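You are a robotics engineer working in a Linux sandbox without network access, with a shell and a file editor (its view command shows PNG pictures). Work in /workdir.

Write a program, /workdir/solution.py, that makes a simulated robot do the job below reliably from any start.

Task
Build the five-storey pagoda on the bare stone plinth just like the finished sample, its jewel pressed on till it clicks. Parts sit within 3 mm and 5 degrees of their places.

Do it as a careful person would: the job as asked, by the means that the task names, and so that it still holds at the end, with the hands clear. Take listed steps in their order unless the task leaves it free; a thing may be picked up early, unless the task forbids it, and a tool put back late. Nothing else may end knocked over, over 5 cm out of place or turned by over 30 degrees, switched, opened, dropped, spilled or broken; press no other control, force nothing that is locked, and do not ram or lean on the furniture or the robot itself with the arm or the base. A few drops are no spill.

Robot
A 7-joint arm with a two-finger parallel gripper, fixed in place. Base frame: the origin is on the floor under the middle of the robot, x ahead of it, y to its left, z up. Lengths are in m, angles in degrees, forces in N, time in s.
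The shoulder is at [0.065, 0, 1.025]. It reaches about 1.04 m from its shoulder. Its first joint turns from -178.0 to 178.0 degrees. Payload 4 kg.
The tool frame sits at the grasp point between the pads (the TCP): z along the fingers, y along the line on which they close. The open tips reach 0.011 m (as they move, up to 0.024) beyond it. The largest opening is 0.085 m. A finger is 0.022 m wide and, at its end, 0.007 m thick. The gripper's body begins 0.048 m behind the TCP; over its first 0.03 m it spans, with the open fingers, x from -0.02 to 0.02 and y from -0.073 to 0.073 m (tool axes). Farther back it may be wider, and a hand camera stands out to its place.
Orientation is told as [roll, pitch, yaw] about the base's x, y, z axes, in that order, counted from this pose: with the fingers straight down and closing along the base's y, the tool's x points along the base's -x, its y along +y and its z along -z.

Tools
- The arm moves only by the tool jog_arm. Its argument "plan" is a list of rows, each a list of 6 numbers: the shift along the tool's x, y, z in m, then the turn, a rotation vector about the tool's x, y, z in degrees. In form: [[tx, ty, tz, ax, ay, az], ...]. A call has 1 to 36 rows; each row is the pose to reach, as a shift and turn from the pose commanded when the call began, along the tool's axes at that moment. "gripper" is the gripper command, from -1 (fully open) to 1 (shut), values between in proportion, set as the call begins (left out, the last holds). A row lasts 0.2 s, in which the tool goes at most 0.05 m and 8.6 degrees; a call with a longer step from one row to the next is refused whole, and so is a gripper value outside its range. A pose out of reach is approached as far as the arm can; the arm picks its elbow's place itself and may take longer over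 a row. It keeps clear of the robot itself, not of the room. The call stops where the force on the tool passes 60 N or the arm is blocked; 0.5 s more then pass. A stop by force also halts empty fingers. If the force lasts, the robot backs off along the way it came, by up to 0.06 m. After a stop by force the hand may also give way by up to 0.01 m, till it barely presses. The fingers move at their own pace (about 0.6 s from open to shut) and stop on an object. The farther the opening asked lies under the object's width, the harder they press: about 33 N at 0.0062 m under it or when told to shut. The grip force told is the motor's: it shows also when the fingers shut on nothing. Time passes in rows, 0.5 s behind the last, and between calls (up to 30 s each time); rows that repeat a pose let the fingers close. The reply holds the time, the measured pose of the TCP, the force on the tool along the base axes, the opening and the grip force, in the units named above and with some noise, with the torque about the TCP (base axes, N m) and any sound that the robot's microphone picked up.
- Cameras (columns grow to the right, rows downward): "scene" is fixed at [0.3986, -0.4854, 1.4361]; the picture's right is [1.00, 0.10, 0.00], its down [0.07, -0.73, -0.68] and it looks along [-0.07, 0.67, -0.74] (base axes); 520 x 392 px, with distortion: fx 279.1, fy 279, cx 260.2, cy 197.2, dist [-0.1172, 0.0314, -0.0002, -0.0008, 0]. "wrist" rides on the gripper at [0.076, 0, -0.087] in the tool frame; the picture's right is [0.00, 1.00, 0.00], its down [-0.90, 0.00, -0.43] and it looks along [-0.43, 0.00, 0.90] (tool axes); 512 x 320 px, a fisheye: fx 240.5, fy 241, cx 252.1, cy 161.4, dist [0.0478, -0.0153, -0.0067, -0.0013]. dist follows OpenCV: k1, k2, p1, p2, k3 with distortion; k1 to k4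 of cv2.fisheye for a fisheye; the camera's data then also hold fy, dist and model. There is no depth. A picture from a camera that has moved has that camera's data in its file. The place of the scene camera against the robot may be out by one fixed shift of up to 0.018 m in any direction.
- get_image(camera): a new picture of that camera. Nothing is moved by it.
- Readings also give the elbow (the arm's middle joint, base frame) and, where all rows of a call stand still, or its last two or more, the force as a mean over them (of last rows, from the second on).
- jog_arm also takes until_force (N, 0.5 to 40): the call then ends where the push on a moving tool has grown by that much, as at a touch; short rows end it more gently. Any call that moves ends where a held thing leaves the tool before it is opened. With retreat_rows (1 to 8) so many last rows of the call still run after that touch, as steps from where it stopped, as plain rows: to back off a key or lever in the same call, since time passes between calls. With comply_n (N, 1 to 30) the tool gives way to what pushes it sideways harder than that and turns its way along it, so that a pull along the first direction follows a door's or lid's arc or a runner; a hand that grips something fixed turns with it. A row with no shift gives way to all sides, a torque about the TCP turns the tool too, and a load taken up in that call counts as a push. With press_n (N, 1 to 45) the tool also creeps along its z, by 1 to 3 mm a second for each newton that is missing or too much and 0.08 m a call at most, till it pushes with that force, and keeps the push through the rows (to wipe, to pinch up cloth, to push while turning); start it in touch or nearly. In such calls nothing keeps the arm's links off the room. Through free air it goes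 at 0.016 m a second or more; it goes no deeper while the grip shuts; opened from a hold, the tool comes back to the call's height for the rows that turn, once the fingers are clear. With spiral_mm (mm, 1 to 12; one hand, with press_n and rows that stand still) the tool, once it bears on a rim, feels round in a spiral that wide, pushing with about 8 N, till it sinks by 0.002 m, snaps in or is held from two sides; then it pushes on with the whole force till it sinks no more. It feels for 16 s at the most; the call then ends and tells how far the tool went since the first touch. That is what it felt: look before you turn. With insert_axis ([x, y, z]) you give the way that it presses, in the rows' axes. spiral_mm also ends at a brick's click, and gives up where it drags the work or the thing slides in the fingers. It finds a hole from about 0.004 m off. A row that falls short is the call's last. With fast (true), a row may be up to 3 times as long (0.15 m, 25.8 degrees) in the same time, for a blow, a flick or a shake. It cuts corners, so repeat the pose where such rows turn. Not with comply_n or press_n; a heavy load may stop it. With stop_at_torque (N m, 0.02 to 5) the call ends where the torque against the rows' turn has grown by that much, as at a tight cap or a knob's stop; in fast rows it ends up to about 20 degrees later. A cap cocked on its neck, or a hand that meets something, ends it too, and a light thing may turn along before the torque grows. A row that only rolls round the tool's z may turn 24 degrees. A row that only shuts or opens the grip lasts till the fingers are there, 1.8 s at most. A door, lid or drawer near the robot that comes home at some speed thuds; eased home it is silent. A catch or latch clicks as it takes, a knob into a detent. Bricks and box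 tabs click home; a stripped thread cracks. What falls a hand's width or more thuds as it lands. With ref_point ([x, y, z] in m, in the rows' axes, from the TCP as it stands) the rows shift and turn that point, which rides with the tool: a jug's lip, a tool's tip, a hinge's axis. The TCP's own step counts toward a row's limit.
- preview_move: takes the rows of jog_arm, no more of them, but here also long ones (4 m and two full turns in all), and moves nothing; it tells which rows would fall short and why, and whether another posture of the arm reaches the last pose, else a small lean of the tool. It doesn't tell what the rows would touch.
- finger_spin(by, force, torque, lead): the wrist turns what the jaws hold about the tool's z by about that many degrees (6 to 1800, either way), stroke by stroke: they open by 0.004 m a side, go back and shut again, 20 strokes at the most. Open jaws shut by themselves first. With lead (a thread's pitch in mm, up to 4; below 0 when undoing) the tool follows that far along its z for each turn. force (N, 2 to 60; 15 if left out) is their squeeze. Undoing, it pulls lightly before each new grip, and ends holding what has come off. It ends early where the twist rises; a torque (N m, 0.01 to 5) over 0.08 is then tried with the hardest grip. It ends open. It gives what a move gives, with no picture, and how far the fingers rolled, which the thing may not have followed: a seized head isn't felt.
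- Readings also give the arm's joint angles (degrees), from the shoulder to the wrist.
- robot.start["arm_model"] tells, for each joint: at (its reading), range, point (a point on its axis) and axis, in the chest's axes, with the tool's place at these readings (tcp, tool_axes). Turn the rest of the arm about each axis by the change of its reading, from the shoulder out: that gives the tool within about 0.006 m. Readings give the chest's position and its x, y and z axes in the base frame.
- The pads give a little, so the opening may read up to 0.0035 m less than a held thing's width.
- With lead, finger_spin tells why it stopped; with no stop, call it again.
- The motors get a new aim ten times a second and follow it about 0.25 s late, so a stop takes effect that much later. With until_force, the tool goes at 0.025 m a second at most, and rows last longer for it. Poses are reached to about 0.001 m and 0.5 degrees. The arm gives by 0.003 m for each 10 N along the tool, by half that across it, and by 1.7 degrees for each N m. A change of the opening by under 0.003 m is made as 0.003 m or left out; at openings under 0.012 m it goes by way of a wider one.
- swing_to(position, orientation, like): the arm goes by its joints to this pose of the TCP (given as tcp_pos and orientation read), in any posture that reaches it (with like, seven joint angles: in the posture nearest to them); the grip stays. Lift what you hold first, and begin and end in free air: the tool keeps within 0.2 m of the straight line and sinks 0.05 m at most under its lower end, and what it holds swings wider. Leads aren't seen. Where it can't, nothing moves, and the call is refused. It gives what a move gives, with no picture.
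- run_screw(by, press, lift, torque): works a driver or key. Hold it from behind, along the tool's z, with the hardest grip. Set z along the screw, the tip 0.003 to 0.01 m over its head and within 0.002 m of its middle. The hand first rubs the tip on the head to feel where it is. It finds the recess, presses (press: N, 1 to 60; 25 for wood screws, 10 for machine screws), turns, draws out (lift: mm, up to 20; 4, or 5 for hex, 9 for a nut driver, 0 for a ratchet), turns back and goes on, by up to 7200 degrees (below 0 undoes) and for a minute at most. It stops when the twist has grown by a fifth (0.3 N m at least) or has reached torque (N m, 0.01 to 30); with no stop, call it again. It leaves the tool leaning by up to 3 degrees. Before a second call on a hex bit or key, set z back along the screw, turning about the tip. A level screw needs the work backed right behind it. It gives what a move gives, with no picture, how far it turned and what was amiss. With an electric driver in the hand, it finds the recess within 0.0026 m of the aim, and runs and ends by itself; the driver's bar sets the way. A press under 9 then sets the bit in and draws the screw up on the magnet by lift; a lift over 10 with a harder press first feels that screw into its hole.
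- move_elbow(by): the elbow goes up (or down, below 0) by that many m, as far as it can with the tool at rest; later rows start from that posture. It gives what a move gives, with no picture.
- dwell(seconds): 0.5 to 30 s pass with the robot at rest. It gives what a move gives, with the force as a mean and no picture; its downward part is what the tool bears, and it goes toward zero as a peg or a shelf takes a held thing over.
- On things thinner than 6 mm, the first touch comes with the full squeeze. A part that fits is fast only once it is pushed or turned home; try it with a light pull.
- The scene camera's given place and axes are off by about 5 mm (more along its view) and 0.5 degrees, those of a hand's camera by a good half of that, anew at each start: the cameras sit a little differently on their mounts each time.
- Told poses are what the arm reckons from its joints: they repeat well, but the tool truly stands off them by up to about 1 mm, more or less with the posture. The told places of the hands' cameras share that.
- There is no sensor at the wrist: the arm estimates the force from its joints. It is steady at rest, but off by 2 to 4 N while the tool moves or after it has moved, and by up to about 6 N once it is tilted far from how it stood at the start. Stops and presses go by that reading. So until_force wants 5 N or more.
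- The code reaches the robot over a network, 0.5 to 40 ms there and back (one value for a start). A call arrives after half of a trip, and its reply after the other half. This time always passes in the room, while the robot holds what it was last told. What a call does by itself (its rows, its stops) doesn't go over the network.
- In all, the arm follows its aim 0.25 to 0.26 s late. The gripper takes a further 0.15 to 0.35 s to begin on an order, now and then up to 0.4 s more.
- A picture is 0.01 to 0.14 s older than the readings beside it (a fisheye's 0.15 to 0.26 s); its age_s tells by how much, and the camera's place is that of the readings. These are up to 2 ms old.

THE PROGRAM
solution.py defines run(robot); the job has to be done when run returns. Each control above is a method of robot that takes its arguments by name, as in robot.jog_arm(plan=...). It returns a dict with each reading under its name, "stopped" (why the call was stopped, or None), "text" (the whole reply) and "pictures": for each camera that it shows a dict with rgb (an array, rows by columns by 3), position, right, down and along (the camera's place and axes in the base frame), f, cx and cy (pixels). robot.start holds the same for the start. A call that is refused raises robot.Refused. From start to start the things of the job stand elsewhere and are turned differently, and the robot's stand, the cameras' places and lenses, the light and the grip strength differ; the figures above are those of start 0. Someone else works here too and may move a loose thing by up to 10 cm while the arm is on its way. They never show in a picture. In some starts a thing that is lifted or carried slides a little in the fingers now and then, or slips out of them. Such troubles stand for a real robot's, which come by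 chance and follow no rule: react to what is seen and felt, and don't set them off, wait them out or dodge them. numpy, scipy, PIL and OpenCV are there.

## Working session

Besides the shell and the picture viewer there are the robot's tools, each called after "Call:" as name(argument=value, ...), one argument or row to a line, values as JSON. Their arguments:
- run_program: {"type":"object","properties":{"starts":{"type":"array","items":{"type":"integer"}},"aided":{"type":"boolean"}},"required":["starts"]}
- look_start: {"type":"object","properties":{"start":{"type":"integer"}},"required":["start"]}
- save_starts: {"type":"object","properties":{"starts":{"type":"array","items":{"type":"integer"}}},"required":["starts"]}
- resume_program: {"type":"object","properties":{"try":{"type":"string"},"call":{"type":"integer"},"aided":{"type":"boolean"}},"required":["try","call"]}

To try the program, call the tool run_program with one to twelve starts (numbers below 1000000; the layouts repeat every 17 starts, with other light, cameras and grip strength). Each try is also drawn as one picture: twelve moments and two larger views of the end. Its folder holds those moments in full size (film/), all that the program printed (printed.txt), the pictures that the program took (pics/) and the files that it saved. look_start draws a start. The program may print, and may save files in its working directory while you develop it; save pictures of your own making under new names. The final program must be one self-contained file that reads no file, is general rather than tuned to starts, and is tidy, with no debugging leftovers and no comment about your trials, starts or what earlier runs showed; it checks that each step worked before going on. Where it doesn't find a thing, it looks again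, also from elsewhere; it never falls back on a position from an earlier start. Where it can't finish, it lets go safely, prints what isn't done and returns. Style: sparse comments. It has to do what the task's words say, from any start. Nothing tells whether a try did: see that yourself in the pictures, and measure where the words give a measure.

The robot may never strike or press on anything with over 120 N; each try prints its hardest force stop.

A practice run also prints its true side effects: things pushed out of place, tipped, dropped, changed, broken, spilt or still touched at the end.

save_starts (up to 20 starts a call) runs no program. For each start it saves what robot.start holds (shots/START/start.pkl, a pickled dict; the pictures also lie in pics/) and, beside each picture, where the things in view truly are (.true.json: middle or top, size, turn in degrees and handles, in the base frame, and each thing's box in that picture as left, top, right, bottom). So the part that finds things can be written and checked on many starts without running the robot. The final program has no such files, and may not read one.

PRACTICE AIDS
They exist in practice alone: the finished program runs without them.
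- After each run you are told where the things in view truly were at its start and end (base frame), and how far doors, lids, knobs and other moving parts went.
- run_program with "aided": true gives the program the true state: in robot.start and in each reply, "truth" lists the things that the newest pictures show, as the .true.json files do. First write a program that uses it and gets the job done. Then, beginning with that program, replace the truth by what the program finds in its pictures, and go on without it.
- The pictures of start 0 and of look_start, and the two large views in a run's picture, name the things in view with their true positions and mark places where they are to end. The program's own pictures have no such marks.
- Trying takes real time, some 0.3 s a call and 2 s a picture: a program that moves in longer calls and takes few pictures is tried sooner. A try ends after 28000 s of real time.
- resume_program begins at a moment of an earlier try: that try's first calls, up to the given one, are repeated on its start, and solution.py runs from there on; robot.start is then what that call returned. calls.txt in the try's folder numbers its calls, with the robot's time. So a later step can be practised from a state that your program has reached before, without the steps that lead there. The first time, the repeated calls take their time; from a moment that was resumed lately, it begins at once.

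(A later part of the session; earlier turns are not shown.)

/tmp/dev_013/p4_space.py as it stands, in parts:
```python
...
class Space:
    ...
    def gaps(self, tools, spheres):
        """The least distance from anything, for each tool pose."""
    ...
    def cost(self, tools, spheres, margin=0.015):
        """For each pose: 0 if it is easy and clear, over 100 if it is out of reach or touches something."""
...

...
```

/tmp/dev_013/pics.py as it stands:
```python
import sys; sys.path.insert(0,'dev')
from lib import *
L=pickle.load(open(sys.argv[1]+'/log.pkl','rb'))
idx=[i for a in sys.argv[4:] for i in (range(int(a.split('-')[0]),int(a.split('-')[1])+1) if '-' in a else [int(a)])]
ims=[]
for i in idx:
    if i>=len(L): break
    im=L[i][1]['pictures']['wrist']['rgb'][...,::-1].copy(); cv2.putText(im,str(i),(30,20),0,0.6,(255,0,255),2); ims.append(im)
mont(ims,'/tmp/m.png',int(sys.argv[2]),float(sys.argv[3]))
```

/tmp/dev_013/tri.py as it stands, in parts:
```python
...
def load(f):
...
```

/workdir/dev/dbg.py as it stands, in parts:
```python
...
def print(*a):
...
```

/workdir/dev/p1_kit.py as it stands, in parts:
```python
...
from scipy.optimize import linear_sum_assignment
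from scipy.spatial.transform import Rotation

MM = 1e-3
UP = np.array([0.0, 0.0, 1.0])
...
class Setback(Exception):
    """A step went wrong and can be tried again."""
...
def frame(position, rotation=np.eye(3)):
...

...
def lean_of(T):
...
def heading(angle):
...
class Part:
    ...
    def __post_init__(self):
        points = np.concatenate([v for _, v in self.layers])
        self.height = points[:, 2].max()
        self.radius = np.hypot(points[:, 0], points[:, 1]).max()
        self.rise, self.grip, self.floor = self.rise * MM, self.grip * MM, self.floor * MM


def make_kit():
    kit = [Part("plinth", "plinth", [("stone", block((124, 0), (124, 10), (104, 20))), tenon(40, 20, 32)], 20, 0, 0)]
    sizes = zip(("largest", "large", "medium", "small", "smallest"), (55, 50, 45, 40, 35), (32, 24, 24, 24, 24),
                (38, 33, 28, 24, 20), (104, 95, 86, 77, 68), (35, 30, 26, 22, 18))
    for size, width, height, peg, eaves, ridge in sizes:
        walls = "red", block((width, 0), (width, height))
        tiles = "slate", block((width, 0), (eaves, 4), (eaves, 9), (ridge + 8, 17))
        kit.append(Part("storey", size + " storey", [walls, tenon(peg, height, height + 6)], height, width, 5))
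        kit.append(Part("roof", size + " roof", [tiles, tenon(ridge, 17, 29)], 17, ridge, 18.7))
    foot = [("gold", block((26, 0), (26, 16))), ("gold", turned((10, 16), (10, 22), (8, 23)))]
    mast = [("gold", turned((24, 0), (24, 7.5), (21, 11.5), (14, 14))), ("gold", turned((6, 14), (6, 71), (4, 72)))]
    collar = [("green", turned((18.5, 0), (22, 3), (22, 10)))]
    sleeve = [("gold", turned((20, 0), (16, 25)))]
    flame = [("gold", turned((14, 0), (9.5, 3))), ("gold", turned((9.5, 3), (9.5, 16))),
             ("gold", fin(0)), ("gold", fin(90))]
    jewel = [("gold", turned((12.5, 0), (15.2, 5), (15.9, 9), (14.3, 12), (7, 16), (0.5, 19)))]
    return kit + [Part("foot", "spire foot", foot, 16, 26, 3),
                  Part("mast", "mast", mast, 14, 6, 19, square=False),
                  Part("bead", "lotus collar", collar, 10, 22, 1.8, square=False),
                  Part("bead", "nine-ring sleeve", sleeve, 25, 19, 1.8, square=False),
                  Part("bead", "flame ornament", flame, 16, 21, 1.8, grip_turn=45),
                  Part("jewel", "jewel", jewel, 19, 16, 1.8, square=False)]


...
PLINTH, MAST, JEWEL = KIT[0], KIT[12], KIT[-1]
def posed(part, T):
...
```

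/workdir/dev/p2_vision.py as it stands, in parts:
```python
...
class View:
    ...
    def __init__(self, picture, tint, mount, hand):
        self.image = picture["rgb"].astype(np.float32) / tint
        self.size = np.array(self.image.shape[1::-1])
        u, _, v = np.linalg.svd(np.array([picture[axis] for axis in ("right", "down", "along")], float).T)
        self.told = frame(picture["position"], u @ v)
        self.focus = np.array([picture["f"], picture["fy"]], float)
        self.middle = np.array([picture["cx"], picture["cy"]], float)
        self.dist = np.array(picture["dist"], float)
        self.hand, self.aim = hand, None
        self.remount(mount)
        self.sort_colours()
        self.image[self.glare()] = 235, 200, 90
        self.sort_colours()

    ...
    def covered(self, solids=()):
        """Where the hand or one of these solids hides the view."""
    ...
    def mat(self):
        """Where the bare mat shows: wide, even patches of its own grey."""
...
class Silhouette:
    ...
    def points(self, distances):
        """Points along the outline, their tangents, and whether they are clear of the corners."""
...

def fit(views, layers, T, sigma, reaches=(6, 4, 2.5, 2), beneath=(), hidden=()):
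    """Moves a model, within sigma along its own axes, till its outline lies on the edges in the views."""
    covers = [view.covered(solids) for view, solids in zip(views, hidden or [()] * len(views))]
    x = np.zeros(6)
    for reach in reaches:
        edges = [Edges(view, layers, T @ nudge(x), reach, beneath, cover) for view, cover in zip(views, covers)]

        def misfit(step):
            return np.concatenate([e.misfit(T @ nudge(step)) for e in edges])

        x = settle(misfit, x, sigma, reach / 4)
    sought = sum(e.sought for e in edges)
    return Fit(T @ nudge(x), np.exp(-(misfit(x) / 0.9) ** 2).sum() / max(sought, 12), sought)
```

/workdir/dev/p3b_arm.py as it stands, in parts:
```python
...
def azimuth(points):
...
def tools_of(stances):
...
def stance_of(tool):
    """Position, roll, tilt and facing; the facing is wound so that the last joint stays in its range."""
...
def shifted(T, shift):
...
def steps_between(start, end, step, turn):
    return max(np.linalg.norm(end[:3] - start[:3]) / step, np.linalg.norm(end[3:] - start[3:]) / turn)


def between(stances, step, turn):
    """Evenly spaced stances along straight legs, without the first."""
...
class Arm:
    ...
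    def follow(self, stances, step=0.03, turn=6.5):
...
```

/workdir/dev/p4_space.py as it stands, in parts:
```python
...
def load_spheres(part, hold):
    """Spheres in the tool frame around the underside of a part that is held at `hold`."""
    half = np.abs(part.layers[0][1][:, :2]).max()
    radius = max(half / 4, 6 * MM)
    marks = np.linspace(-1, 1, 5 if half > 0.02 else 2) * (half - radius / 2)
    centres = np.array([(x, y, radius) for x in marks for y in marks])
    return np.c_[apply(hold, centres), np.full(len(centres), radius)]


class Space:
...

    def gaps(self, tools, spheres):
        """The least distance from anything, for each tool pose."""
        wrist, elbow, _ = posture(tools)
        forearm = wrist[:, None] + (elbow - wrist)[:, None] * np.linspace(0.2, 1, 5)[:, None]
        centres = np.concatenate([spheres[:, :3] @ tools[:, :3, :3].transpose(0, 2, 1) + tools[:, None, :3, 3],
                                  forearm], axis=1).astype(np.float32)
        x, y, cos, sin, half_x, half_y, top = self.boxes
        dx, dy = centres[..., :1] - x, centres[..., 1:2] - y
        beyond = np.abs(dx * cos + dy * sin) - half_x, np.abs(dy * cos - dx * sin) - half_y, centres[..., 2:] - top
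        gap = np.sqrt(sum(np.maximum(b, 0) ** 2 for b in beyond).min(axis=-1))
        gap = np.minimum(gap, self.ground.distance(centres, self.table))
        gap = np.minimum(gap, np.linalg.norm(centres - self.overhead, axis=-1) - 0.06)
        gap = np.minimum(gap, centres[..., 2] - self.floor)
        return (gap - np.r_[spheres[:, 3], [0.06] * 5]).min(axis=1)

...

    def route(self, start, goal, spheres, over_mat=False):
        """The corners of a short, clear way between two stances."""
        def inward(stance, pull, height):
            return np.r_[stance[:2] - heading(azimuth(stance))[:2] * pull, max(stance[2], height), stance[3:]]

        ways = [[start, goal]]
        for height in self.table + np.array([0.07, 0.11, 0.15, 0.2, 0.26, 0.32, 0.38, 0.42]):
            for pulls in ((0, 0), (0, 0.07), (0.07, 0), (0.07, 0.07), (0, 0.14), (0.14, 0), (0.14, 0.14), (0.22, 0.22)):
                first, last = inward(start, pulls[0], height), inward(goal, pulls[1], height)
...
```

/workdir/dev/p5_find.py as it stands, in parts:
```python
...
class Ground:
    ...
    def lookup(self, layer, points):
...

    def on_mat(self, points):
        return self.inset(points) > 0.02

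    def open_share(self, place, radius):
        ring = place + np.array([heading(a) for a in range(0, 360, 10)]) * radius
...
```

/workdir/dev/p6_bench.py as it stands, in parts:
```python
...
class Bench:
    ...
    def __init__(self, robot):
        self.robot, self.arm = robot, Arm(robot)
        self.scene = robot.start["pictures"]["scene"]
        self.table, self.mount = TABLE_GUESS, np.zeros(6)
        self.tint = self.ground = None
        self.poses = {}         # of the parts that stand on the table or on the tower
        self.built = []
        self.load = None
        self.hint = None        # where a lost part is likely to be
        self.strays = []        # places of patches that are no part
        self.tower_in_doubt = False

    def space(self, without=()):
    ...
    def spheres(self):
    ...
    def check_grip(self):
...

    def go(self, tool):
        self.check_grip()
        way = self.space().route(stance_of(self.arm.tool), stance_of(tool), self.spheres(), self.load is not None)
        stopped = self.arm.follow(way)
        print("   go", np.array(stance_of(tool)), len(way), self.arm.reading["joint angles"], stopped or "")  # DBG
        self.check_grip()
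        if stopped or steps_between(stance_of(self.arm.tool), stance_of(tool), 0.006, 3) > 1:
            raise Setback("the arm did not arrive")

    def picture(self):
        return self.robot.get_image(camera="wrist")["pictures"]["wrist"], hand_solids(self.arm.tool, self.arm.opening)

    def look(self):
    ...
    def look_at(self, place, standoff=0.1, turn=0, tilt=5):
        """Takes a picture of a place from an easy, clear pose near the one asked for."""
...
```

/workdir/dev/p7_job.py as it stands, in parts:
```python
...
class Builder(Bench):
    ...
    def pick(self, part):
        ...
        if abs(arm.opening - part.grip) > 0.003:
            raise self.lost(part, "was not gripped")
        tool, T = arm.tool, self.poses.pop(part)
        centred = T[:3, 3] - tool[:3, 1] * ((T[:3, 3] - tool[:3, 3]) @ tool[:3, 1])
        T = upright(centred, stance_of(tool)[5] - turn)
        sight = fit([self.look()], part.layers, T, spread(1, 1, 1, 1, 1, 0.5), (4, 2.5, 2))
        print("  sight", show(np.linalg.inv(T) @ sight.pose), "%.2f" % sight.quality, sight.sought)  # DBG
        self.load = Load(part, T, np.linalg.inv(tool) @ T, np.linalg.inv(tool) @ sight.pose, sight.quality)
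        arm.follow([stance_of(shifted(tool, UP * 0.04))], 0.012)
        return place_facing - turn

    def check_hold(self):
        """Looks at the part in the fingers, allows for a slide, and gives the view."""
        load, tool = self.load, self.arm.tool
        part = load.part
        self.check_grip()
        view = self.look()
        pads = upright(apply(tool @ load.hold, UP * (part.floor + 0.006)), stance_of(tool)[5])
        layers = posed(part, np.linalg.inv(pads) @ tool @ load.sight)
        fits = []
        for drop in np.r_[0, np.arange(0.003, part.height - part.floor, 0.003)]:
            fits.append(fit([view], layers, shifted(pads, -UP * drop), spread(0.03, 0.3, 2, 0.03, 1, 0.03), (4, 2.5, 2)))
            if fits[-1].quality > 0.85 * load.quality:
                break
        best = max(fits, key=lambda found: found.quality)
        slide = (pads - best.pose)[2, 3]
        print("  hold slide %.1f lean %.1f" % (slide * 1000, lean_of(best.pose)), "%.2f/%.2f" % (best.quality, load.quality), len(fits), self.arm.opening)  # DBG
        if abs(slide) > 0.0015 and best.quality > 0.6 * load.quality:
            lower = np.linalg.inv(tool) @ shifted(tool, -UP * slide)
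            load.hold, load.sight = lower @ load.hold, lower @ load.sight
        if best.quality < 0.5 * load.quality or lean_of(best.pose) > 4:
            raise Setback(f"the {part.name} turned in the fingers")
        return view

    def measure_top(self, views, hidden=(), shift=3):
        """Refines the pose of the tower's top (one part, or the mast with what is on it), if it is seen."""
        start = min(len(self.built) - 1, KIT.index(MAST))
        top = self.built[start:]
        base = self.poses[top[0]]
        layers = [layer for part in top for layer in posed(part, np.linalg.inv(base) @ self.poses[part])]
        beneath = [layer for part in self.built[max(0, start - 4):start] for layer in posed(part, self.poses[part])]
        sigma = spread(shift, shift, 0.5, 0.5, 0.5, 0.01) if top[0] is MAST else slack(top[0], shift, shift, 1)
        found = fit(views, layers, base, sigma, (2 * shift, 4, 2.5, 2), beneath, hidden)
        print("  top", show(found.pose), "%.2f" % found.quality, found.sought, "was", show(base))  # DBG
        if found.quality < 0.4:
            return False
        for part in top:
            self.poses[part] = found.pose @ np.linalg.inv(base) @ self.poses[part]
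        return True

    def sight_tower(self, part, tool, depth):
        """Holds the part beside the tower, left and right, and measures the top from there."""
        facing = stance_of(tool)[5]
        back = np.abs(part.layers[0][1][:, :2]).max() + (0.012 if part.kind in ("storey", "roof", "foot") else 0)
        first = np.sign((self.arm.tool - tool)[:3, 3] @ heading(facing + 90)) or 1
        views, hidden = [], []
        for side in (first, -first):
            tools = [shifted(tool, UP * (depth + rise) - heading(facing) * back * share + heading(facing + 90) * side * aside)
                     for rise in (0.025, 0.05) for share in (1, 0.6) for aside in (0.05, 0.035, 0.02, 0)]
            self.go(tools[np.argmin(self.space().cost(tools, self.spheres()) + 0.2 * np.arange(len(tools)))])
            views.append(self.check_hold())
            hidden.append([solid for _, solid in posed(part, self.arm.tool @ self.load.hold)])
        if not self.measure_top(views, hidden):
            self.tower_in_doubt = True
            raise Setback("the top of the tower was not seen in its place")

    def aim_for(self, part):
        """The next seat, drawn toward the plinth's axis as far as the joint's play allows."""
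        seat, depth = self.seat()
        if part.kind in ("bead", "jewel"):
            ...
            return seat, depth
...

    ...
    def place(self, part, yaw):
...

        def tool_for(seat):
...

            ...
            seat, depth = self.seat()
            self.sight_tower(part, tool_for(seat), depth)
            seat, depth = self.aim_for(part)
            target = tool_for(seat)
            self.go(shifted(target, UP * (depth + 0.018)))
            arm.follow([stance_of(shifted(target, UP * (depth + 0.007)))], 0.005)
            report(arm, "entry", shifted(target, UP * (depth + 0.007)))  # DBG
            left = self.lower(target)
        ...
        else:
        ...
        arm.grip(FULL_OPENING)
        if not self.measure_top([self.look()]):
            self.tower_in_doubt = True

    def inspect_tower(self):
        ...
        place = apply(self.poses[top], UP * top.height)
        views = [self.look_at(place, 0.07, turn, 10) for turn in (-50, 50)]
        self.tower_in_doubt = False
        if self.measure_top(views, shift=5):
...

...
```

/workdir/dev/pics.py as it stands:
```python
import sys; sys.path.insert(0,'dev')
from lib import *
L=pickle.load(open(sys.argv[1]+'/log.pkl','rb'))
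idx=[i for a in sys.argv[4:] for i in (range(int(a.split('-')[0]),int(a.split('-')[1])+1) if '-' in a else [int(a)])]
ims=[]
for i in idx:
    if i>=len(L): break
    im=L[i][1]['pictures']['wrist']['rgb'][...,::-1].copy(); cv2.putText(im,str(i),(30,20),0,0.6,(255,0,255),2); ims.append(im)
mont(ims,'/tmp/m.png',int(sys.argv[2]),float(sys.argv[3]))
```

View /workdir/runs/016_start0/film.png

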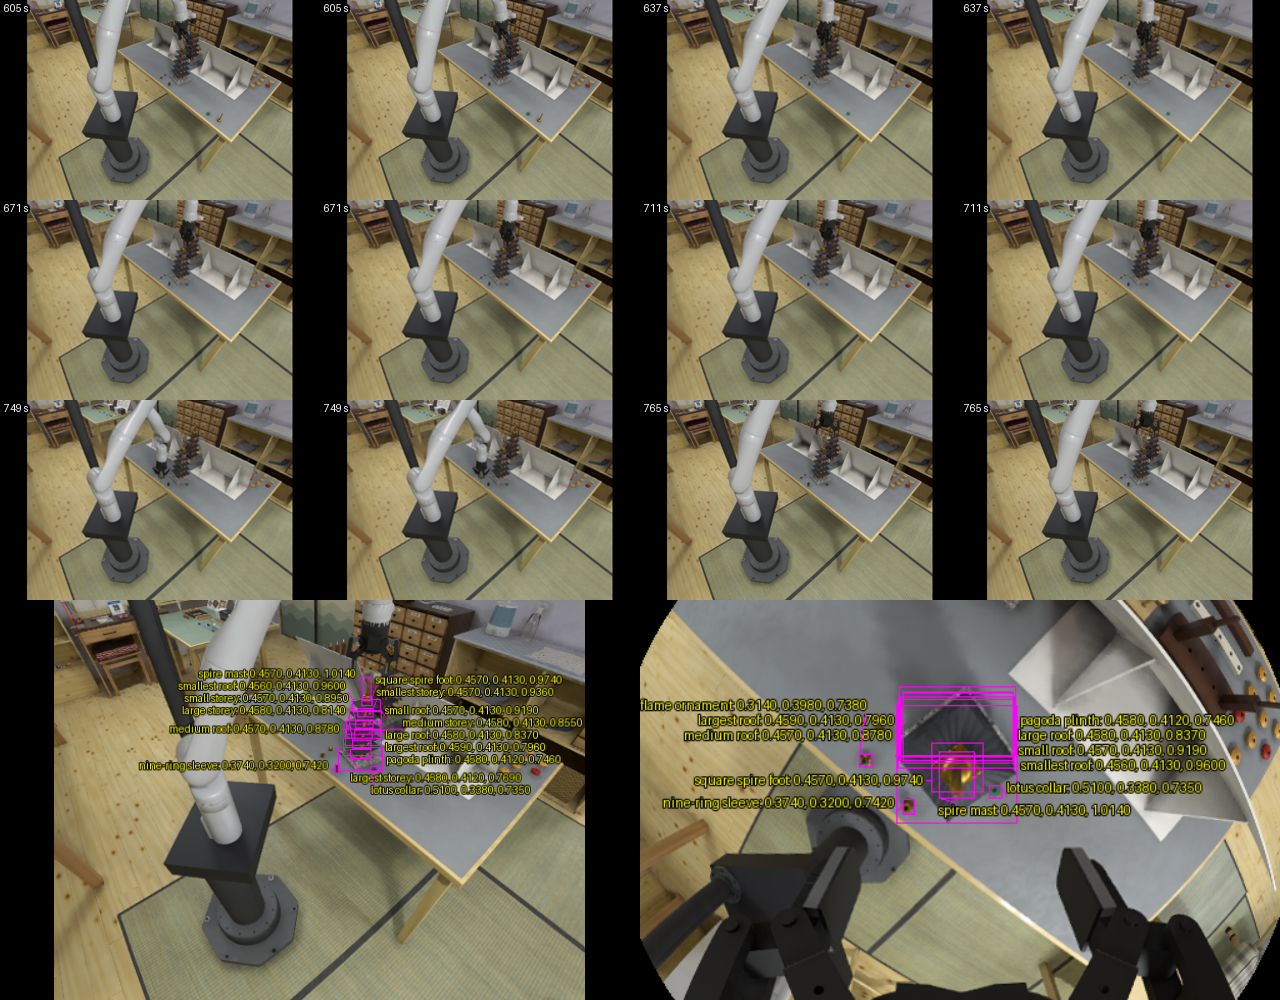

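```bash
cd /workdir; python - <<'E'
f='dev/p4_space.py'; s=open(f).read()
a=s.index("    def gaps(self"); 
s=s[:a]+'''    def beside(self, points):
        """The squared level distances of points from each box."""
        x, y, cos, sin, half_x, half_y, _ = self.boxes
        dx, dy = points[..., :1] - x, points[..., 1:2] - y
        return (np.maximum(np.abs(dx * cos + dy * sin) - half_x, 0) ** 2
                + np.maximum(np.abs(dy * cos - dx * sin) - half_y, 0) ** 2)

    def clutter(self, points, radius):
        """0 over bare mat with room for a part of this radius, up to 1 over other things, 2 off the table."""
        inset = self.ground.inset(points)
        room = np.minimum(np.sqrt(self.beside(points).min(axis=-1)), self.ground.lookup(self.ground.room, points))
        return np.clip((radius + 0.012 - room) / 0.025, 0, 1) + np.clip((radius / 2 + 0.025 - inset) / 0.015, 0, 2)

    def lane(self, start, goal, radius):
        """Places between two stances that lead over the bare mat as far as possible."""
        cells = self.ground.cells[::4, ::4].reshape(-1, 3)
        detour = sum(np.linalg.norm(cells[:, :2] - end[:2], axis=1) for end in (start, goal))
        usable = ((self.ground.inset(cells) > 0.02) & (self.ground.lookup(self.ground.room, cells) > 0.07)
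                  & (detour < np.linalg.norm((goal - start)[:2]) + 0.15))
        nodes = np.r_[[start[:3], goal[:3]], cells[usable]] * [1, 1, 0]
        lengths = np.linalg.norm(nodes[:, None] - nodes, axis=-1)
        clutter = self.clutter(nodes, radius)
        weights = lengths * (1 + 3 * (clutter[:, None] + clutter)) * np.where(lengths < 0.046, 1, 100)
        previous = dijkstra(weights + 1e-9, indices=1, return_predecessors=True)[1]
        path = [0]
        while path[-1] != 1:
            path.append(previous[path[-1]])
        return cv2.approxPolyDP(np.float32(nodes[path, None, :2]), 0.007, False)[:, 0]

'''+s[a:]
old=s[s.index("        x, y, cos, sin, half_x, half_y, top = self.boxes"):s.index("        gap = np.minimum(gap, self.ground.distance")]
s=s.replace(old,"        gap = np.sqrt((self.beside(centres) + np.maximum(centres[..., 2:] - self.boxes[6], 0) ** 2).min(axis=-1))\n")
a=s.index("    def route(self")
s=s[:a]+'''    def ways(self, start, goal, lane):
        """Ways between two stances: straight, over the top, drawn toward the robot, or along a lane."""
        def inward(stance, pull, height):
            return np.r_[stance[:2] - heading(azimuth(stance))[:2] * pull, max(stance[2], height), stance[3:]]

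        yield [start, goal]
        for height in self.table + np.array([0.04, 0.07, 0.09, 0.11, 0.15, 0.2, 0.26, 0.32, 0.38, 0.42]):
            for pulls in ((0, 0), (0, 0.07), (0.07, 0), (0.07, 0.07), (0, 0.14), (0.14, 0), (0.14, 0.14), (0.22, 0.22)):
                first, last = inward(start, pulls[0], height), inward(goal, pulls[1], height)
                yield [start, first, last, goal]
                if abs(first[2] - last[2]) > 0.03:
                    low, high = (first, last) if first[2] < last[2] else (last, first)
                    yield [start, first, np.r_[low[:2], high[2], low[3:]], last, goal]
            if lane is not None:
                run = np.r_[0, np.cumsum(np.linalg.norm(np.diff(lane, axis=0), axis=1) + 1e-6)]
                level = max(height, min(start[2], goal[2]))
                for turned_by in (1, 0.5):
                    angles = start[3:] + np.outer(np.minimum(run / run[-1] / turned_by, 1), (goal - start)[3:])
                    yield [start, *np.c_[lane, np.full(len(lane), level), angles], goal]

    def route(self, start, goal, spheres, load_radius=None):
        """The corners of a short, clear way between two stances. A load goes low and over the bare mat."""
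        def effort(way):
            length = sum(steps_between(a, b, 0.1, 60) for a, b in zip(way, way[1:]))
            if load_radius is None:
                return length
            path = between(way, 0.02, 12)
            return length + (0.6 * self.clutter(path, load_radius) + path[:, 2] - self.table).sum()

        ways = list(self.ways(start, goal, None if load_radius is None else self.lane(start, goal, load_radius)))
        efforts = [effort(way) for way in ways]
        ends = self.cost(tools_of(np.array([start, goal])), spheres, 0.03)
        best, least = None, min(efforts) + 70
        for k in np.argsort(efforts):
            if efforts[k] > least:
                break
            path = between(ways[k], 0.012, 6)
            near = [np.exp(-(np.linalg.norm(path[:, :3] - end[:3], axis=1) / 0.04) ** 4) for end in (start, goal)]
            costs = np.maximum(self.cost(tools_of(path), spheres, 0.03) - ends @ near, 0)
            total = efforts[k] + costs.max() + 0.2 * costs.sum()
            if total < least:
                best, least = ways[k], total
        if best is None:
            raise Setback("no clear way for the arm")
        if load_radius is not None: print("   carry", len(best), "z %.3f" % (best[1][2] - self.table), "clutter %.1f/%d" % (self.clutter(between(best, 0.02, 12), load_radius).sum(), len(between(best, 0.02, 12))))  # DBG
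        return best[1:]


'''
open(f,'w').write(s)
f='dev/p1_kit.py'; s=open(f).read()
s=s.replace("from scipy.spatial","from scipy.sparse.csgraph import dijkstra\nfrom scipy.spatial")
s=s.replace('''        self.radius = np.hypot(points[:, 0], points[:, 1]).max()
''','''        self.radius = np.hypot(points[:, 0], points[:, 1]).max()
        self.half = np.abs(points[:, :2]).max()
''')
open(f,'w').write(s)
f='dev/p4_space.py'; s=open(f).read()
s=s.replace('''    half = np.abs(part.layers[0][1][:, :2]).max()
    radius = max(half / 4, 6 * MM)
    marks = np.linspace(-1, 1, 5 if half > 0.02 else 2) * (half - radius / 2)''','''    radius = max(part.half / 4, 6 * MM)
    marks = np.linspace(-1, 1, 5 if part.half > 0.02 else 2) * (part.half - radius / 2)''')
open(f,'w').write(s)
f='dev/p5_find.py'; s=open(f).read()
s=s.replace('''    def on_mat(self, points):
        return self.inset(points) > 0.02

''','')
open(f,'w').write(s)
f='dev/p6_bench.py'; s=open(f).read()
s=s.replace('''        way = self.space().route(stance_of(self.arm.tool), stance_of(tool), self.spheres(), self.load is not None)
''','''        radius = None if self.load is None else 1.1 * self.load.part.half
        way = self.space().route(stance_of(self.arm.tool), stance_of(tool), self.spheres(), radius)
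''')
s=s.replace('''        self.tower_in_doubt = False
''','''        self.tower_views = []   # taken since the last part went on
        self.tower_in_doubt = False
''')
open(f,'w').write(s)
f='dev/p2_vision.py'; s=open(f).read()
s=s.replace('''reaches=(6, 4, 2.5, 2), beneath=(), hidden=()):''','''reaches=(6, 4, 2.5, 2), beneath=()):''')
s=s.replace('''    covers = [view.covered(solids) for view, solids in zip(views, hidden or [()] * len(views))]
''','''    covers = [view.covered(view.load) for view in views]
''')
s=s.replace("self.hand, self.aim = hand, None","self.hand, self.load, self.aim = hand, (), None")
open(f,'w').write(s)
f='dev/p7_job.py'; s=open(f).read()
s=s.replace("def measure_top(self, views, hidden=(), shift=3):","def measure_top(self, views, shift=3):").replace("2.5, 2), beneath, hidden)","2.5, 2), beneath)")
a=s.index("    def sight_tower("); b=s.index("    def aim_for(")
s=s[:a]+'''    def sight_tower(self, part, tool):
        """Brings the part beside the tower, over the bare mat, and checks both from there."""
        space, facing, here = self.space(), stance_of(tool)[5], self.arm.tool[:3, 3]
        options = list(product(range(70, 291, 20), np.arange(0.05, 0.12, 0.015), (0, 0.03)))
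        tools = np.array([shifted(tool, heading(facing + side) * (part.half + gap) + UP * rise) for side, gap, rise in options])
        wishes = [2 * (abs(side - 180) < 25) + 12 * gap + 20 * rise for side, gap, rise in options]
        costs = (space.cost(tools, self.spheres(), 0.03) + 3 * space.clutter(tools[:, :3, 3], 1.1 * part.half)
                 + 8 * np.linalg.norm((tools[:, :3, 3] - here)[:, :2], axis=1) + wishes)
        print("  station", options[costs.argmin()], "%.1f" % costs.min())  # DBG
        self.go(tools[costs.argmin()])
        view = self.check_hold()
        view.load = [solid for _, solid in posed(part, self.arm.tool @ self.load.hold)]
        before = self.poses[self.built[-1]]
        if not self.measure_top([view]):
            self.tower_in_doubt = True
            raise Setback("the top of the tower was not seen in its place")
        if np.linalg.norm((self.poses[self.built[-1]] - before)[:2, 3]) > 0.0025:
            self.tower_views = []
        self.tower_views.append(view)
        self.measure_top(self.tower_views)

    def check_tower(self):
        """Looks at the part that has just been let go."""
        tool = self.arm.tool
        self.tower_views = []
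        for aside in (0.06, -0.06) if MAST in self.built else (0,):
            if aside:
                self.go(tool @ frame([0, aside, 0]))
            self.tower_views.append(self.look())
        self.tower_in_doubt = not self.measure_top(self.tower_views)

'''+s[b:]
s=s.replace('''            self.sight_tower(part, tool_for(seat), depth)
''','''            self.sight_tower(part, shifted(tool_for(seat), UP * (depth + 0.02)))
''')
s=s.replace('''            self.go(shifted(target, UP * (depth + 0.018)))
            arm.follow([stance_of(shifted(target, UP * (depth + 0.007)))], 0.005)
''','''            self.move([stance_of(shifted(target, UP * (depth + 0.018)))])
            self.move([stance_of(shifted(target, UP * (depth + 0.007)))], 0.005)
''')
s=s.replace('''        if not self.measure_top([self.look()]):
            self.tower_in_doubt = True
''','''        self.check_tower()
''')
s=s.replace('''        views = [self.look_at(place, 0.07, turn, 10) for turn in (-50, 50)]
''','''        self.tower_views = views = [self.look_at(place, 0.05, turn, 0) for turn in (-50, 50)]
''')
s=s.replace("        arm.follow([stance_of(shifted(tool, UP * 0.04))], 0.012)\n","        self.move([stance_of(shifted(tool, UP * 0.03))], 0.012)\n")
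open(f,'w').write(s)
f='dev/p6_bench.py'; s=open(f).read()
a=s.index("    def go(self"); b=s.index("    def picture(")
s=s[:a]+'''    def move(self, way, step=0.03):
        stopped = self.arm.follow(way, step)
        print("   go", np.array(way[-1]), len(way), self.arm.reading["joint angles"], stopped or "")  # DBG
        self.check_grip()
        if stopped or steps_between(stance_of(self.arm.tool), way[-1], 0.006, 3) > 1:
            raise Setback("the arm did not arrive")

    def go(self, tool):
        radius = None if self.load is None else 1.1 * self.load.part.half
        self.move(self.space().route(stance_of(self.arm.tool), stance_of(tool), self.spheres(), radius))

'''+s[b:]
open(f,'w').write(s)
import pickle
S=pickle.load(open('runs/015_start0/snaps.pkl','rb')); d=pickle.loads(S[460]); d['built']=13
for k in ('lotus collar','nine-ring sleeve'): d['poses'].pop(k)
pickle.dump({460:pickle.dumps(d)},open('/tmp/snaps.pkl','wb'))
E
python dev/resume.py /tmp 460
```

```text
1412 lines
```

Call:
resume_program(
  try="015_start0",
  call=460,
)

```text
start 0: the program ran to its end; ended at 866 s after 86 calls; force stops 0; side effects: none; picture: runs/017_start0/film.png
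truly, at the start (base frame, m): pagoda plinth middle [0.459, 0.412, 0.746], turned -58.0 degrees; largest storey middle [0.474, 0.602, 0.749], turned -63.0 degrees; largest roof middle [0.371, 0.534, 0.744], turned -44.0 degrees; large storey middle [0.594, 0.181, 0.745], turned 46.0 degrees; large roof middle [0.573, 0.311, 0.744], turned -30.0 degrees; medium storey middle [0.834, 0.079, 0.745], turned 104.0 degrees; medium roof middle [0.153, 0.74, 0.744], turned -70.0 degrees; small storey middle [0.264, 0.457, 0.745], turned 116.0 degrees; small roof middle [0.281, 0.649, 0.744], turned -176.0 degrees; smallest storey middle [0.229, 0.57, 0.745], turned -155.0 degrees; smallest roof middle [0.739, 0.192, 0.744], turned -87.0 degrees; square spire foot middle [0.795, 0.017, 0.741], turned 135.0 degrees; spire mast middle [0.696, 0.033, 0.766], turned 162.0 degrees; lotus collar middle [0.635, 0.077, 0.735], turned 115.0 degrees; nine-ring sleeve middle [0.379, 0.325, 0.742], turned -24.0 degrees; flame ornament middle [0.314, 0.398, 0.738], turned 43.0 degrees
truly, at the end (base frame, m): pagoda plinth middle [0.458, 0.412, 0.746], turned -57.0 degrees; largest storey middle [0.458, 0.412, 0.769], turned -57.0 degrees; largest roof middle [0.459, 0.413, 0.796], turned -57.0 degrees; large storey middle [0.458, 0.413, 0.814], turned 33.0 degrees; large roof middle [0.458, 0.413, 0.837], turned -58.0 degrees; medium storey middle [0.458, 0.413, 0.855], turned 122.0 degrees; medium roof middle [0.457, 0.413, 0.878], turned -148.0 degrees; small storey middle [0.457, 0.413, 0.895], turned 122.0 degrees; small roof middle [0.457, 0.413, 0.919], turned 122.0 degrees; smallest storey middle [0.457, 0.413, 0.936], turned 123.0 degrees; smallest roof middle [0.456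, 0.413, 0.96], turned -57.0 degrees; square spire foot middle [0.457, 0.413, 0.974], turned 123.0 degrees; spire mast middle [0.457, 0.413, 1.014], turned -153.0 degrees; lotus collar middle [0.457, 0.412, 0.996], turned 73.0 degrees; nine-ring sleeve middle [0.371, 0.298, 0.739], turned -3.0 degrees; flame ornament middle [0.314, 0.398, 0.738], turned 43.0 degrees
Trying again: the lotus collar turned in the fingers.
Trying again: the nine-ring sleeve slipped out.
Trying again: the nine-ring sleeve is not where it was.
Trying again: the nine-ring sleeve is not where it was.
Stopped: the nine-ring sleeve is not where it was.
```

```bash
cd /workdir; cut -c1-1500 runs/017_start0/trace.txt | tail -n +16 | grep -v "^   go\|^   pic"
```

```text
  sorted 4 2 2 ['lotus collar', 'nine-ring sleeve']
  snap 468
== lotus collar 731.9
  plan [  3.33  35.   120.    47.52   0.04]
  fit [509.8 338.5 728.6] [ 0. -0. -0.] 0.88 0.88 53
   down [ 0.11  0.45 -0.41] [ 0.3 -0.2  0.2] F [-1.0, 0.2, -0.7] open 0.0417 0.1  
  fit [509.9 339.6 728.6] [-0. -0. -0.] 0.77 0.82 84
   shut  F [0.0, -1.2, -2.3] open 0.0219 32.7  
  sight [ 0.3 -0.5  0.1] [ 0.1  0.  -0. ] 0.74 58
  station (270, np.float64(0.08), 0) 1.1
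   carry 2 z 0.368 clutter 0.0/16
  hold slide -1.0 lean 0.2 0.29/0.74 3 0.0219
Trying again: the lotus collar turned in the fingers.
   carry 2 z 0.078 clutter 0.0/15
   put back [ 0.1 -0.2 -0.1] [ 0.1 -0.2  0.1] F [-0.6, -0.1, 1.7] open 0.0219 33.1 stopped in row 3: the force on the tool chang 
  sorted 1 1 1 ['lotus collar']
  snap 489
== lotus collar 772.7
  plan [  3.33  35.   120.    47.52   0.04]
  fit [509.9 338.5 728.6] [-0. -0.  0.] 0.92 0.88 53
   down [-0.42 -0.39  0.69] [-0.4 -0.1 -0.3] F [0.0, 0.5, -0.2] open 0.0423 0.0  
  fit [509.8 338.7 728.6] [-0. -0.  0.] 0.77 0.83 84
   shut  F [0.0, 0.5, -0.1] open 0.0219 32.6  
  sight [ 0.3 -0.3 -0. ] [0. 0. 0.] 0.71 58
  station (270, np.float64(0.08), 0) 1.1
   carry 2 z 0.368 clutter 0.0/16
  hold slide -0.4 lean 0.2 0.55/0.71 3 0.0219
  top [456.7 412.6 976.2] [ 0.2  0.7 47.8] 0.87 27 was [456.2 413.7 976.2] [ 0.2  0.7 47.8]
  top [456.7 412.6 976.1] [ 0.2  0.6 47.8] 0.88 27 was [456.7 412.6 976.2] [ 0.2  0.7 47.8]
   entry [-0.21  0.6  -0.04] [ 0.1   0.   -0.12] F [-0.8, -0.2, -0.4] open 0.0219 32.2  
   in [ 0.19  0.1  -0.92] [0.1  0.   0.28] F [-1.5, -1.4, 2.3] open 0.0219 32.2  
  top [456.  412.2 976.3] [ 0.2  0.7 47.8] 0.65 42 was [456.7 412.6 976.1] [ 0.2  0.6 47.8]
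  snap 511
== nine-ring sleeve 812.1
  plan [  0.92   0.   345.    47.52   0.04]
  fit [373.1 321.1 728.6] [0. 0. 0.] 0.72 0.86 58
   down [0.18 0.3  0.69] [-0.2  0.1  0.2] F [-1.2, -0.8, 0.5] open 0.0396 0.1  
  fit [372.9 321.  728.6] [ 0.  0. -0.] 0.79 0.94 100
   shut  F [-1.1, -0.6, 0.8] open 0.0189 33.4  
  sight [-0.3  0.4 -0.7] [ 0.1  0.5 -0. ] 0.89 48
  station (150, np.float64(0.08), 0) 1.5
   carry 4 z 0.200 clutter 0.5/18
   SOUND heard: thud
Trying again: the nine-ring sleeve slipped out.
  sorted 1 1 1 ['nine-ring sleeve']
  snap 527
== nine-ring sleeve 837.9
  plan [ 0.81  0.    0.   47.52  0.04]
  fit [367.9 301.5 728.6] [-0.  0. -0.] 0.33 0.85 58
Trying again: the nine-ring sleeve is not where it was.
  sorted 1 1 1 ['nine-ring sleeve']
  snap 533
== nine-ring sleeve 847.2
  plan [ 0.81  0.    0.   47.52  0.04]
  fit [368.1 301.3 728.6] [-0.  0.  0.] 0.35 0.85 58
Trying again: the nine-ring sleeve is not where it was.
  sorted 1 1 1 ['nine-ring sleeve']
  snap 539
== nine-ring sleeve 855.4
  plan [ 0.81  0.   -0.   47.52  0.04]
  fit [367.7 301.6 728.6] [-0.  0. -0.] 0.42 0.85 57
   down [0.03 0.03 0.19] [-0.1  0.1  0. ] F [-0.5, 0.4, 1.4] open 0.0393 0.0  
  fit [367.5 301.3 728.6] [-0.  0.  0.] 0.37 0.92 101
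Stopped: the nine-ring sleeve is not where it was.
```

```bash
cd /workdir; grep -n "pic\|go\|slipped" runs/017_start0/trace.txt | cut -c1-190 | sed -n 8,50p; python dev/pics.py runs/017_start0 3 0.9 6 7 11 12 14 17 18 19 24
```

```text
23:   pic 3 call 468
28:   go [  0.51   0.33   0.83   0.    35.   120.  ] 3 [-6.6, 63.4, -52.7, 76.9, 12.7, 56.9, 87.2] 
29:   pic 4 call 471
32:   pic 5 call 476
35:   pic 6 call 478
37:   go [  0.51   0.33   0.79   0.3   34.7  120.2 ] 1 [-6.2, 67.5, -50.9, 78.0, 14.5, 52.4, 89.0] 
40:   go [ 0.52  0.35  1.1   0.3  34.7  47.52] 1 [9.9, 15.8, -29.5, 91.1, 2.1, 40.8, 10.1] 
41:   pic 7 call 481
45:   go [  0.51   0.33   0.81   0.3   34.7  120.2 ] 1 [-6.1, 65.1, -50.5, 78.0, 12.6, 53.7, 89.3] 
47:   go [ 0.47  0.27  0.88  0.   20.   56.28] 1 [11.8, 27.9, -21.1, 110.2, 1.3, 25.6, 26.0] 
48:   pic 8 call 489
53:   go [  0.51   0.33   0.83   0.    35.   120.  ] 1 [-6.5, 63.4, -52.3, 76.8, 12.2, 57.1, 87.7] 
54:   pic 9 call 491
57:   pic 10 call 496
60:   pic 11 call 498
62:   go [  0.51   0.33   0.79  -0.4   34.9  119.8 ] 1 [-6.0, 67.5, -50.4, 77.6, 13.8, 53.0, 89.3] 
65:   go [ 0.52  0.35  1.1  -0.4  34.9  47.52] 1 [8.3, 15.6, -30.6, 91.8, 0.7, 40.1, 11.9] 
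66:   pic 12 call 501
70:   go [ 0.45  0.41  1.09 -0.4  34.9  47.52] 1 [23.2, 13.7, -27.7, 94.0, 10.3, 39.1, -6.7] 
71:   go [ 0.45  0.41  1.08 -0.4  34.9  47.52] 1 [23.5, 14.2, -27.3, 95.4, 10.9, 37.3, -7.3] 
74:   go [ 0.5   0.37  1.1  -0.7  34.7  47.6 ] 1 [13.3, 15.1, -29.2, 91.8, 2.9, 40.6, 6.8] 
75:   pic 13 call 509
76:   go [ 0.41  0.45  1.1  -0.7  34.7  47.6 ] 1 [32.6, 13.6, -26.3, 93.1, 15.8, 41.0, -17.5] 
77:   pic 14 call 511
82:   go [  0.37   0.32   0.83   0.     0.   -15.  ] 3 [38.8, 34.7, -10.0, 103.0, 8.9, 43.0, -68.7] 
83:   pic 15 call 513
86:   pic 16 call 518
89:   pic 17 call 520
91:   go [  0.37   0.32   0.79  -0.3    0.1  -14.8 ] 1 [38.8, 39.9, -10.0, 105.1, 11.0, 35.6, -70.2] 
95:   go [ 0.37  0.39  1.09 -0.3   0.1  47.52] 3 [35.1, 24.8, -17.6, 88.8, 7.8, 66.9, -50.4] stopped in row 9: the held thing left the tool; the commanded pose is now the measured one
96:Trying again: the nine-ring sleeve slipped out.
97:   go [ 0.34  0.31  0.89  0.   10.   47.59] 1 [26.8, 22.3, -26.3, 114.4, 17.0, 36.8, -15.8] 
98:   pic 18 call 527
103:   go [0.37 0.3  0.83 0.   0.   0.  ] 4 [36.3, 33.4, -11.2, 106.1, 9.6, 41.2, -52.9] 
104:   pic 19 call 529
107:   go [ 0.34  0.27  0.89  0.   10.   44.4 ] 1 [24.1, 18.9, -25.0, 119.4, 15.4, 34.3, -15.1] 
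108:   pic 20 call 533
113:   go [0.37 0.3  0.83 0.   0.   0.  ] 1 [35.8, 33.4, -11.7, 106.0, 9.6, 41.6, -52.6] 
114:   pic 21 call 535
117:   go [ 0.34  0.27  0.89 -0.   10.   44.36] 1 [23.7, 18.8, -25.4, 119.5, 15.3, 34.4, -15.1] 
118:   pic 22 call 539
123:   go [ 0.37  0.3   0.83  0.    0.   -0.  ] 1 [36.7, 33.2, -10.6, 106.1, 8.7, 41.3, -52.2] 
124:   pic 23 call 541
```

View /tmp/m.png

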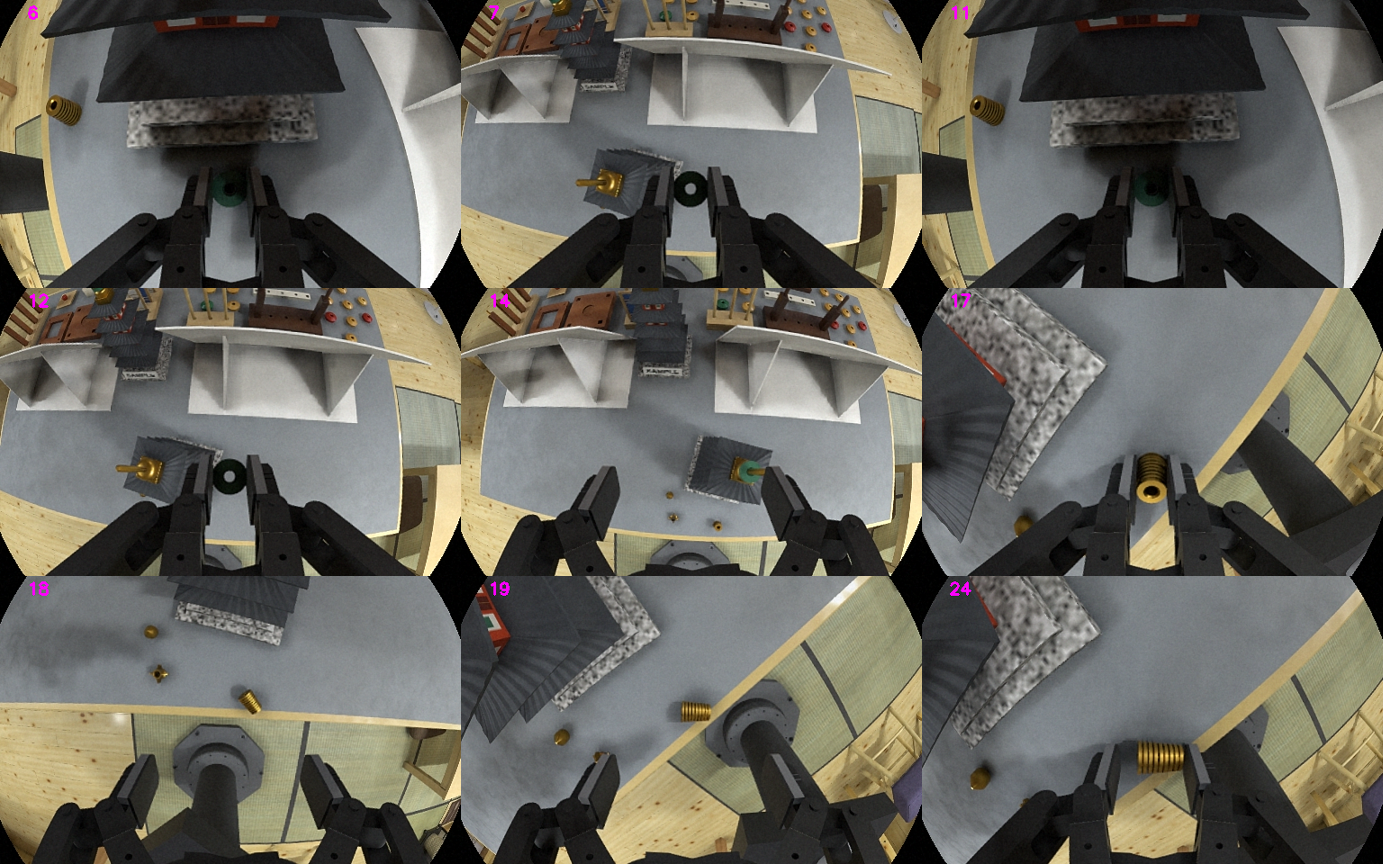

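```bash
cd /workdir; python - <<'E'
f='dev/p7_job.py'; s=open(f).read()
s=s.replace('''        if best.quality < 0.5 * load.quality or lean_of(best.pose) > 4:
''','''        if best.quality < 0.5 * load.quality and part.height > 0.02 and part.kind != "roof" or lean_of(best.pose) > 4:
''')
open(f,'w').write(s)
f='dev/p4_space.py'; s=open(f).read()
s=s.replace('''        inset = self.ground.inset(points)
        room = np.minimum(np.sqrt(self.beside(points).min(axis=-1)), self.ground.lookup(self.ground.room, points))
        return np.clip((radius + 0.012 - room) / 0.025, 0, 1) + np.clip((radius / 2 + 0.025 - inset) / 0.015, 0, 2)
''','''        scatter = 0.012 + 0.08 * np.maximum(points[..., 2] - self.table, 0)
        room = np.minimum(np.sqrt(self.beside(points).min(axis=-1)), self.ground.lookup(self.ground.room, points))
        overhang = radius / 2 + 2 * scatter - self.ground.inset(points)
        return np.clip((radius + scatter - room) / (2 * scatter), 0, 1) + np.clip(overhang / 0.025, 0, 2)
''')
open(f,'w').write(s)
f='dev/p3b_arm.py'; s=open(f).read()
s=s.replace('''    return max(np.linalg.norm(end[:3] - start[:3]) / step, np.linalg.norm(end[3:] - start[3:]) / turn)
''','''    return max(np.linalg.norm(end[:3] - start[:3]) / step, np.linalg.norm(end[3:] - start[3:]) / turn)
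''')
open(f,'w').write(s)
import pickle
S=pickle.load(open('runs/015_start0/snaps.pkl','rb')); d=pickle.loads(S[460]); d['built']=13
for k in ('lotus collar','nine-ring sleeve'): d['poses'].pop(k)
pickle.dump({460:pickle.dumps(d)},open('/tmp/snaps.pkl','wb'))
E
python dev/resume.py /tmp 460
```

```text
1413 lines
```

Call:
resume_program(
  try="015_start0",
  call=460,
)

```text
start 0: the program ran to its end; ended at 887 s after 95 calls; force stops 0; side effects: none; picture: runs/018_start0/film.png
truly, at the start (base frame, m): pagoda plinth middle [0.459, 0.412, 0.746], turned -58.0 degrees; largest storey middle [0.474, 0.602, 0.749], turned -63.0 degrees; largest roof middle [0.371, 0.534, 0.744], turned -44.0 degrees; large storey middle [0.594, 0.181, 0.745], turned 46.0 degrees; large roof middle [0.573, 0.311, 0.744], turned -30.0 degrees; medium storey middle [0.834, 0.079, 0.745], turned 104.0 degrees; medium roof middle [0.153, 0.74, 0.744], turned -70.0 degrees; small storey middle [0.264, 0.457, 0.745], turned 116.0 degrees; small roof middle [0.281, 0.649, 0.744], turned -176.0 degrees; smallest storey middle [0.229, 0.57, 0.745], turned -155.0 degrees; smallest roof middle [0.739, 0.192, 0.744], turned -87.0 degrees; square spire foot middle [0.795, 0.017, 0.741], turned 135.0 degrees; spire mast middle [0.696, 0.033, 0.766], turned 162.0 degrees; lotus collar middle [0.635, 0.077, 0.735], turned 115.0 degrees; nine-ring sleeve middle [0.379, 0.325, 0.742], turned -24.0 degrees; flame ornament middle [0.314, 0.398, 0.738], turned 43.0 degrees
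truly, at the end (base frame, m): pagoda plinth middle [0.458, 0.412, 0.746], turned -57.0 degrees; largest storey middle [0.458, 0.412, 0.769], turned -57.0 degrees; largest roof middle [0.459, 0.413, 0.796], turned -57.0 degrees; large storey middle [0.458, 0.413, 0.814], turned 33.0 degrees; large roof middle [0.458, 0.413, 0.837], turned -58.0 degrees; medium storey middle [0.458, 0.413, 0.855], turned 122.0 degrees; medium roof middle [0.457, 0.413, 0.878], turned -148.0 degrees; small storey middle [0.457, 0.413, 0.895], turned 122.0 degrees; small roof middle [0.457, 0.413, 0.919], turned 122.0 degrees; smallest storey middle [0.457, 0.413, 0.936], turned 123.0 degrees; smallest roof middle [0.456, 0.413, 0.96], turned -57.0 degrees; square spire foot middle [0.457, 0.413, 0.974], turned 123.0 degrees; spire mast middle [0.457, 0.413, 1.014], turned -153.0 degrees; lotus collar middle [0.457, 0.412, 0.996], turned 72.0 degrees; nine-ring sleeve middle [0.37, 0.326, 0.739], turned -59.0 degrees; flame ornament middle [0.314, 0.398, 0.738], turned 43.0 degrees
Trying again: the nine-ring sleeve slipped out.
Trying again: the nine-ring sleeve is not where it was.
Trying again: the nine-ring sleeve is not where it was.
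Stopped: the nine-ring sleeve is not where it was.
```

```bash
cd /workdir; cut -c1-1500 runs/018_start0/trace.txt | tail -n +16 | grep -v "^   go\|^   pic"
```

```text
  sorted 4 2 2 ['lotus collar', 'nine-ring sleeve']
  snap 468
== lotus collar 731.9
  plan [  3.33  35.   120.    47.52   0.04]
  fit [509.8 338.6 728.6] [ 0. -0. -0.] 0.91 0.89 53
   down [0.38 0.7  0.29] [-0.1  0.  -0.3] F [0.3, 0.2, 1.3] open 0.0417 0.1  
  fit [509.8 338.9 728.6] [ 0. -0. -0.] 0.77 0.82 84
   shut  F [0.8, -0.3, 0.1] open 0.0219 33.1  
  sight [ 0.  -0.   0.1] [0. 0. 0.] 0.71 58
  station (270, np.float64(0.11), 0) 1.5
   carry 2 z 0.367 clutter 0.0/16
  hold slide -0.4 lean 0.2 0.58/0.71 3 0.0219
  top [455.9 413.  976.2] [ 0.2  0.6 47.8] 0.86 38 was [456.2 413.7 976.2] [ 0.2  0.7 47.8]
  top [455.9 413.  976.1] [ 0.3  0.6 47.8] 0.86 37 was [455.9 413.  976.2] [ 0.2  0.6 47.8]
   entry [-0.25  0.45  0.17] [-0.4  -0.1  -0.52] F [0.1, 0.1, -0.5] open 0.0219 32.4  
   in [ 0.45 -0.25 -0.81] [0.4  0.2  0.48] F [-1.0, -0.9, 3.8] open 0.0219 33.0  
  top [455.3 413.  976.3] [ 0.3  0.7 47.8] 0.73 39 was [455.9 413.  976.1] [ 0.3  0.6 47.8]
  snap 491
== nine-ring sleeve 775.6
  plan [  0.92   0.   345.    47.52   0.04]
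  fit [373.2 320.5 728.6] [ 0.  0. -0.] 0.71 0.86 58
   down [0.42 0.1  0.49] [-0.3 -0.2  0.1] F [-0.3, -0.4, -0.5] open 0.0393 0.0  
  fit [373.6 321.1 728.6] [ 0.  0. -0.] 0.80 0.95 100
   shut  F [-0.3, -0.5, -0.4] open 0.0189 32.9  
  sight [-0.8  0.2 -0.6] [ 0.1  0.5 -0. ] 0.89 50
  station (250, np.float64(0.11), 0) 2.4
   carry 4 z 0.150 clutter 9.0/19
Trying again: the nine-ring sleeve slipped out.
  sorted 1 1 1 []
  sorted 4 1 1 ['nine-ring sleeve']
  snap 515
== nine-ring sleeve 815.1
  plan [  0.91   0.   105.    47.52   0.04]
  fit [368.1 321.1 728.6] [ 0. -0.  0.] 0.40 0.66 58
Trying again: the nine-ring sleeve is not where it was.
  sorted 1 1 1 []
  sorted 4 1 1 ['nine-ring sleeve']
  snap 529
== nine-ring sleeve 839.8
  plan [  0.91   0.   105.    47.52   0.04]
  fit [367.9 322.8 728.6] [0. 0. 0.] 0.43 0.70 57
   down [-0.06  0.38 -0.21] [-0.1 -0.1  0.1] F [-1.0, -0.2, -0.9] open 0.0396 0.0  
  fit [368.1 320.7 728.6] [ 0.  0. -0.] 0.25 0.62 100
Trying again: the nine-ring sleeve is not where it was.
  sorted 1 1 1 []
  sorted 4 1 1 ['nine-ring sleeve']
  snap 548
== nine-ring sleeve 873.7
  plan [  0.9    0.   105.    47.52   0.04]
  fit [367.7 321.9 728.6] [ 0.  0. -0.] 0.42 0.68 58
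   down [-0.44  0.17  0.09] [ 0.1 -0.1  0.2] F [-1.1, 2.2, 0.5] open 0.0388 0.1  
  fit [367.9 320.5 728.6] [ 0.  0. -0.] 0.22 0.61 100
Stopped: the nine-ring sleeve is not where it was.
```

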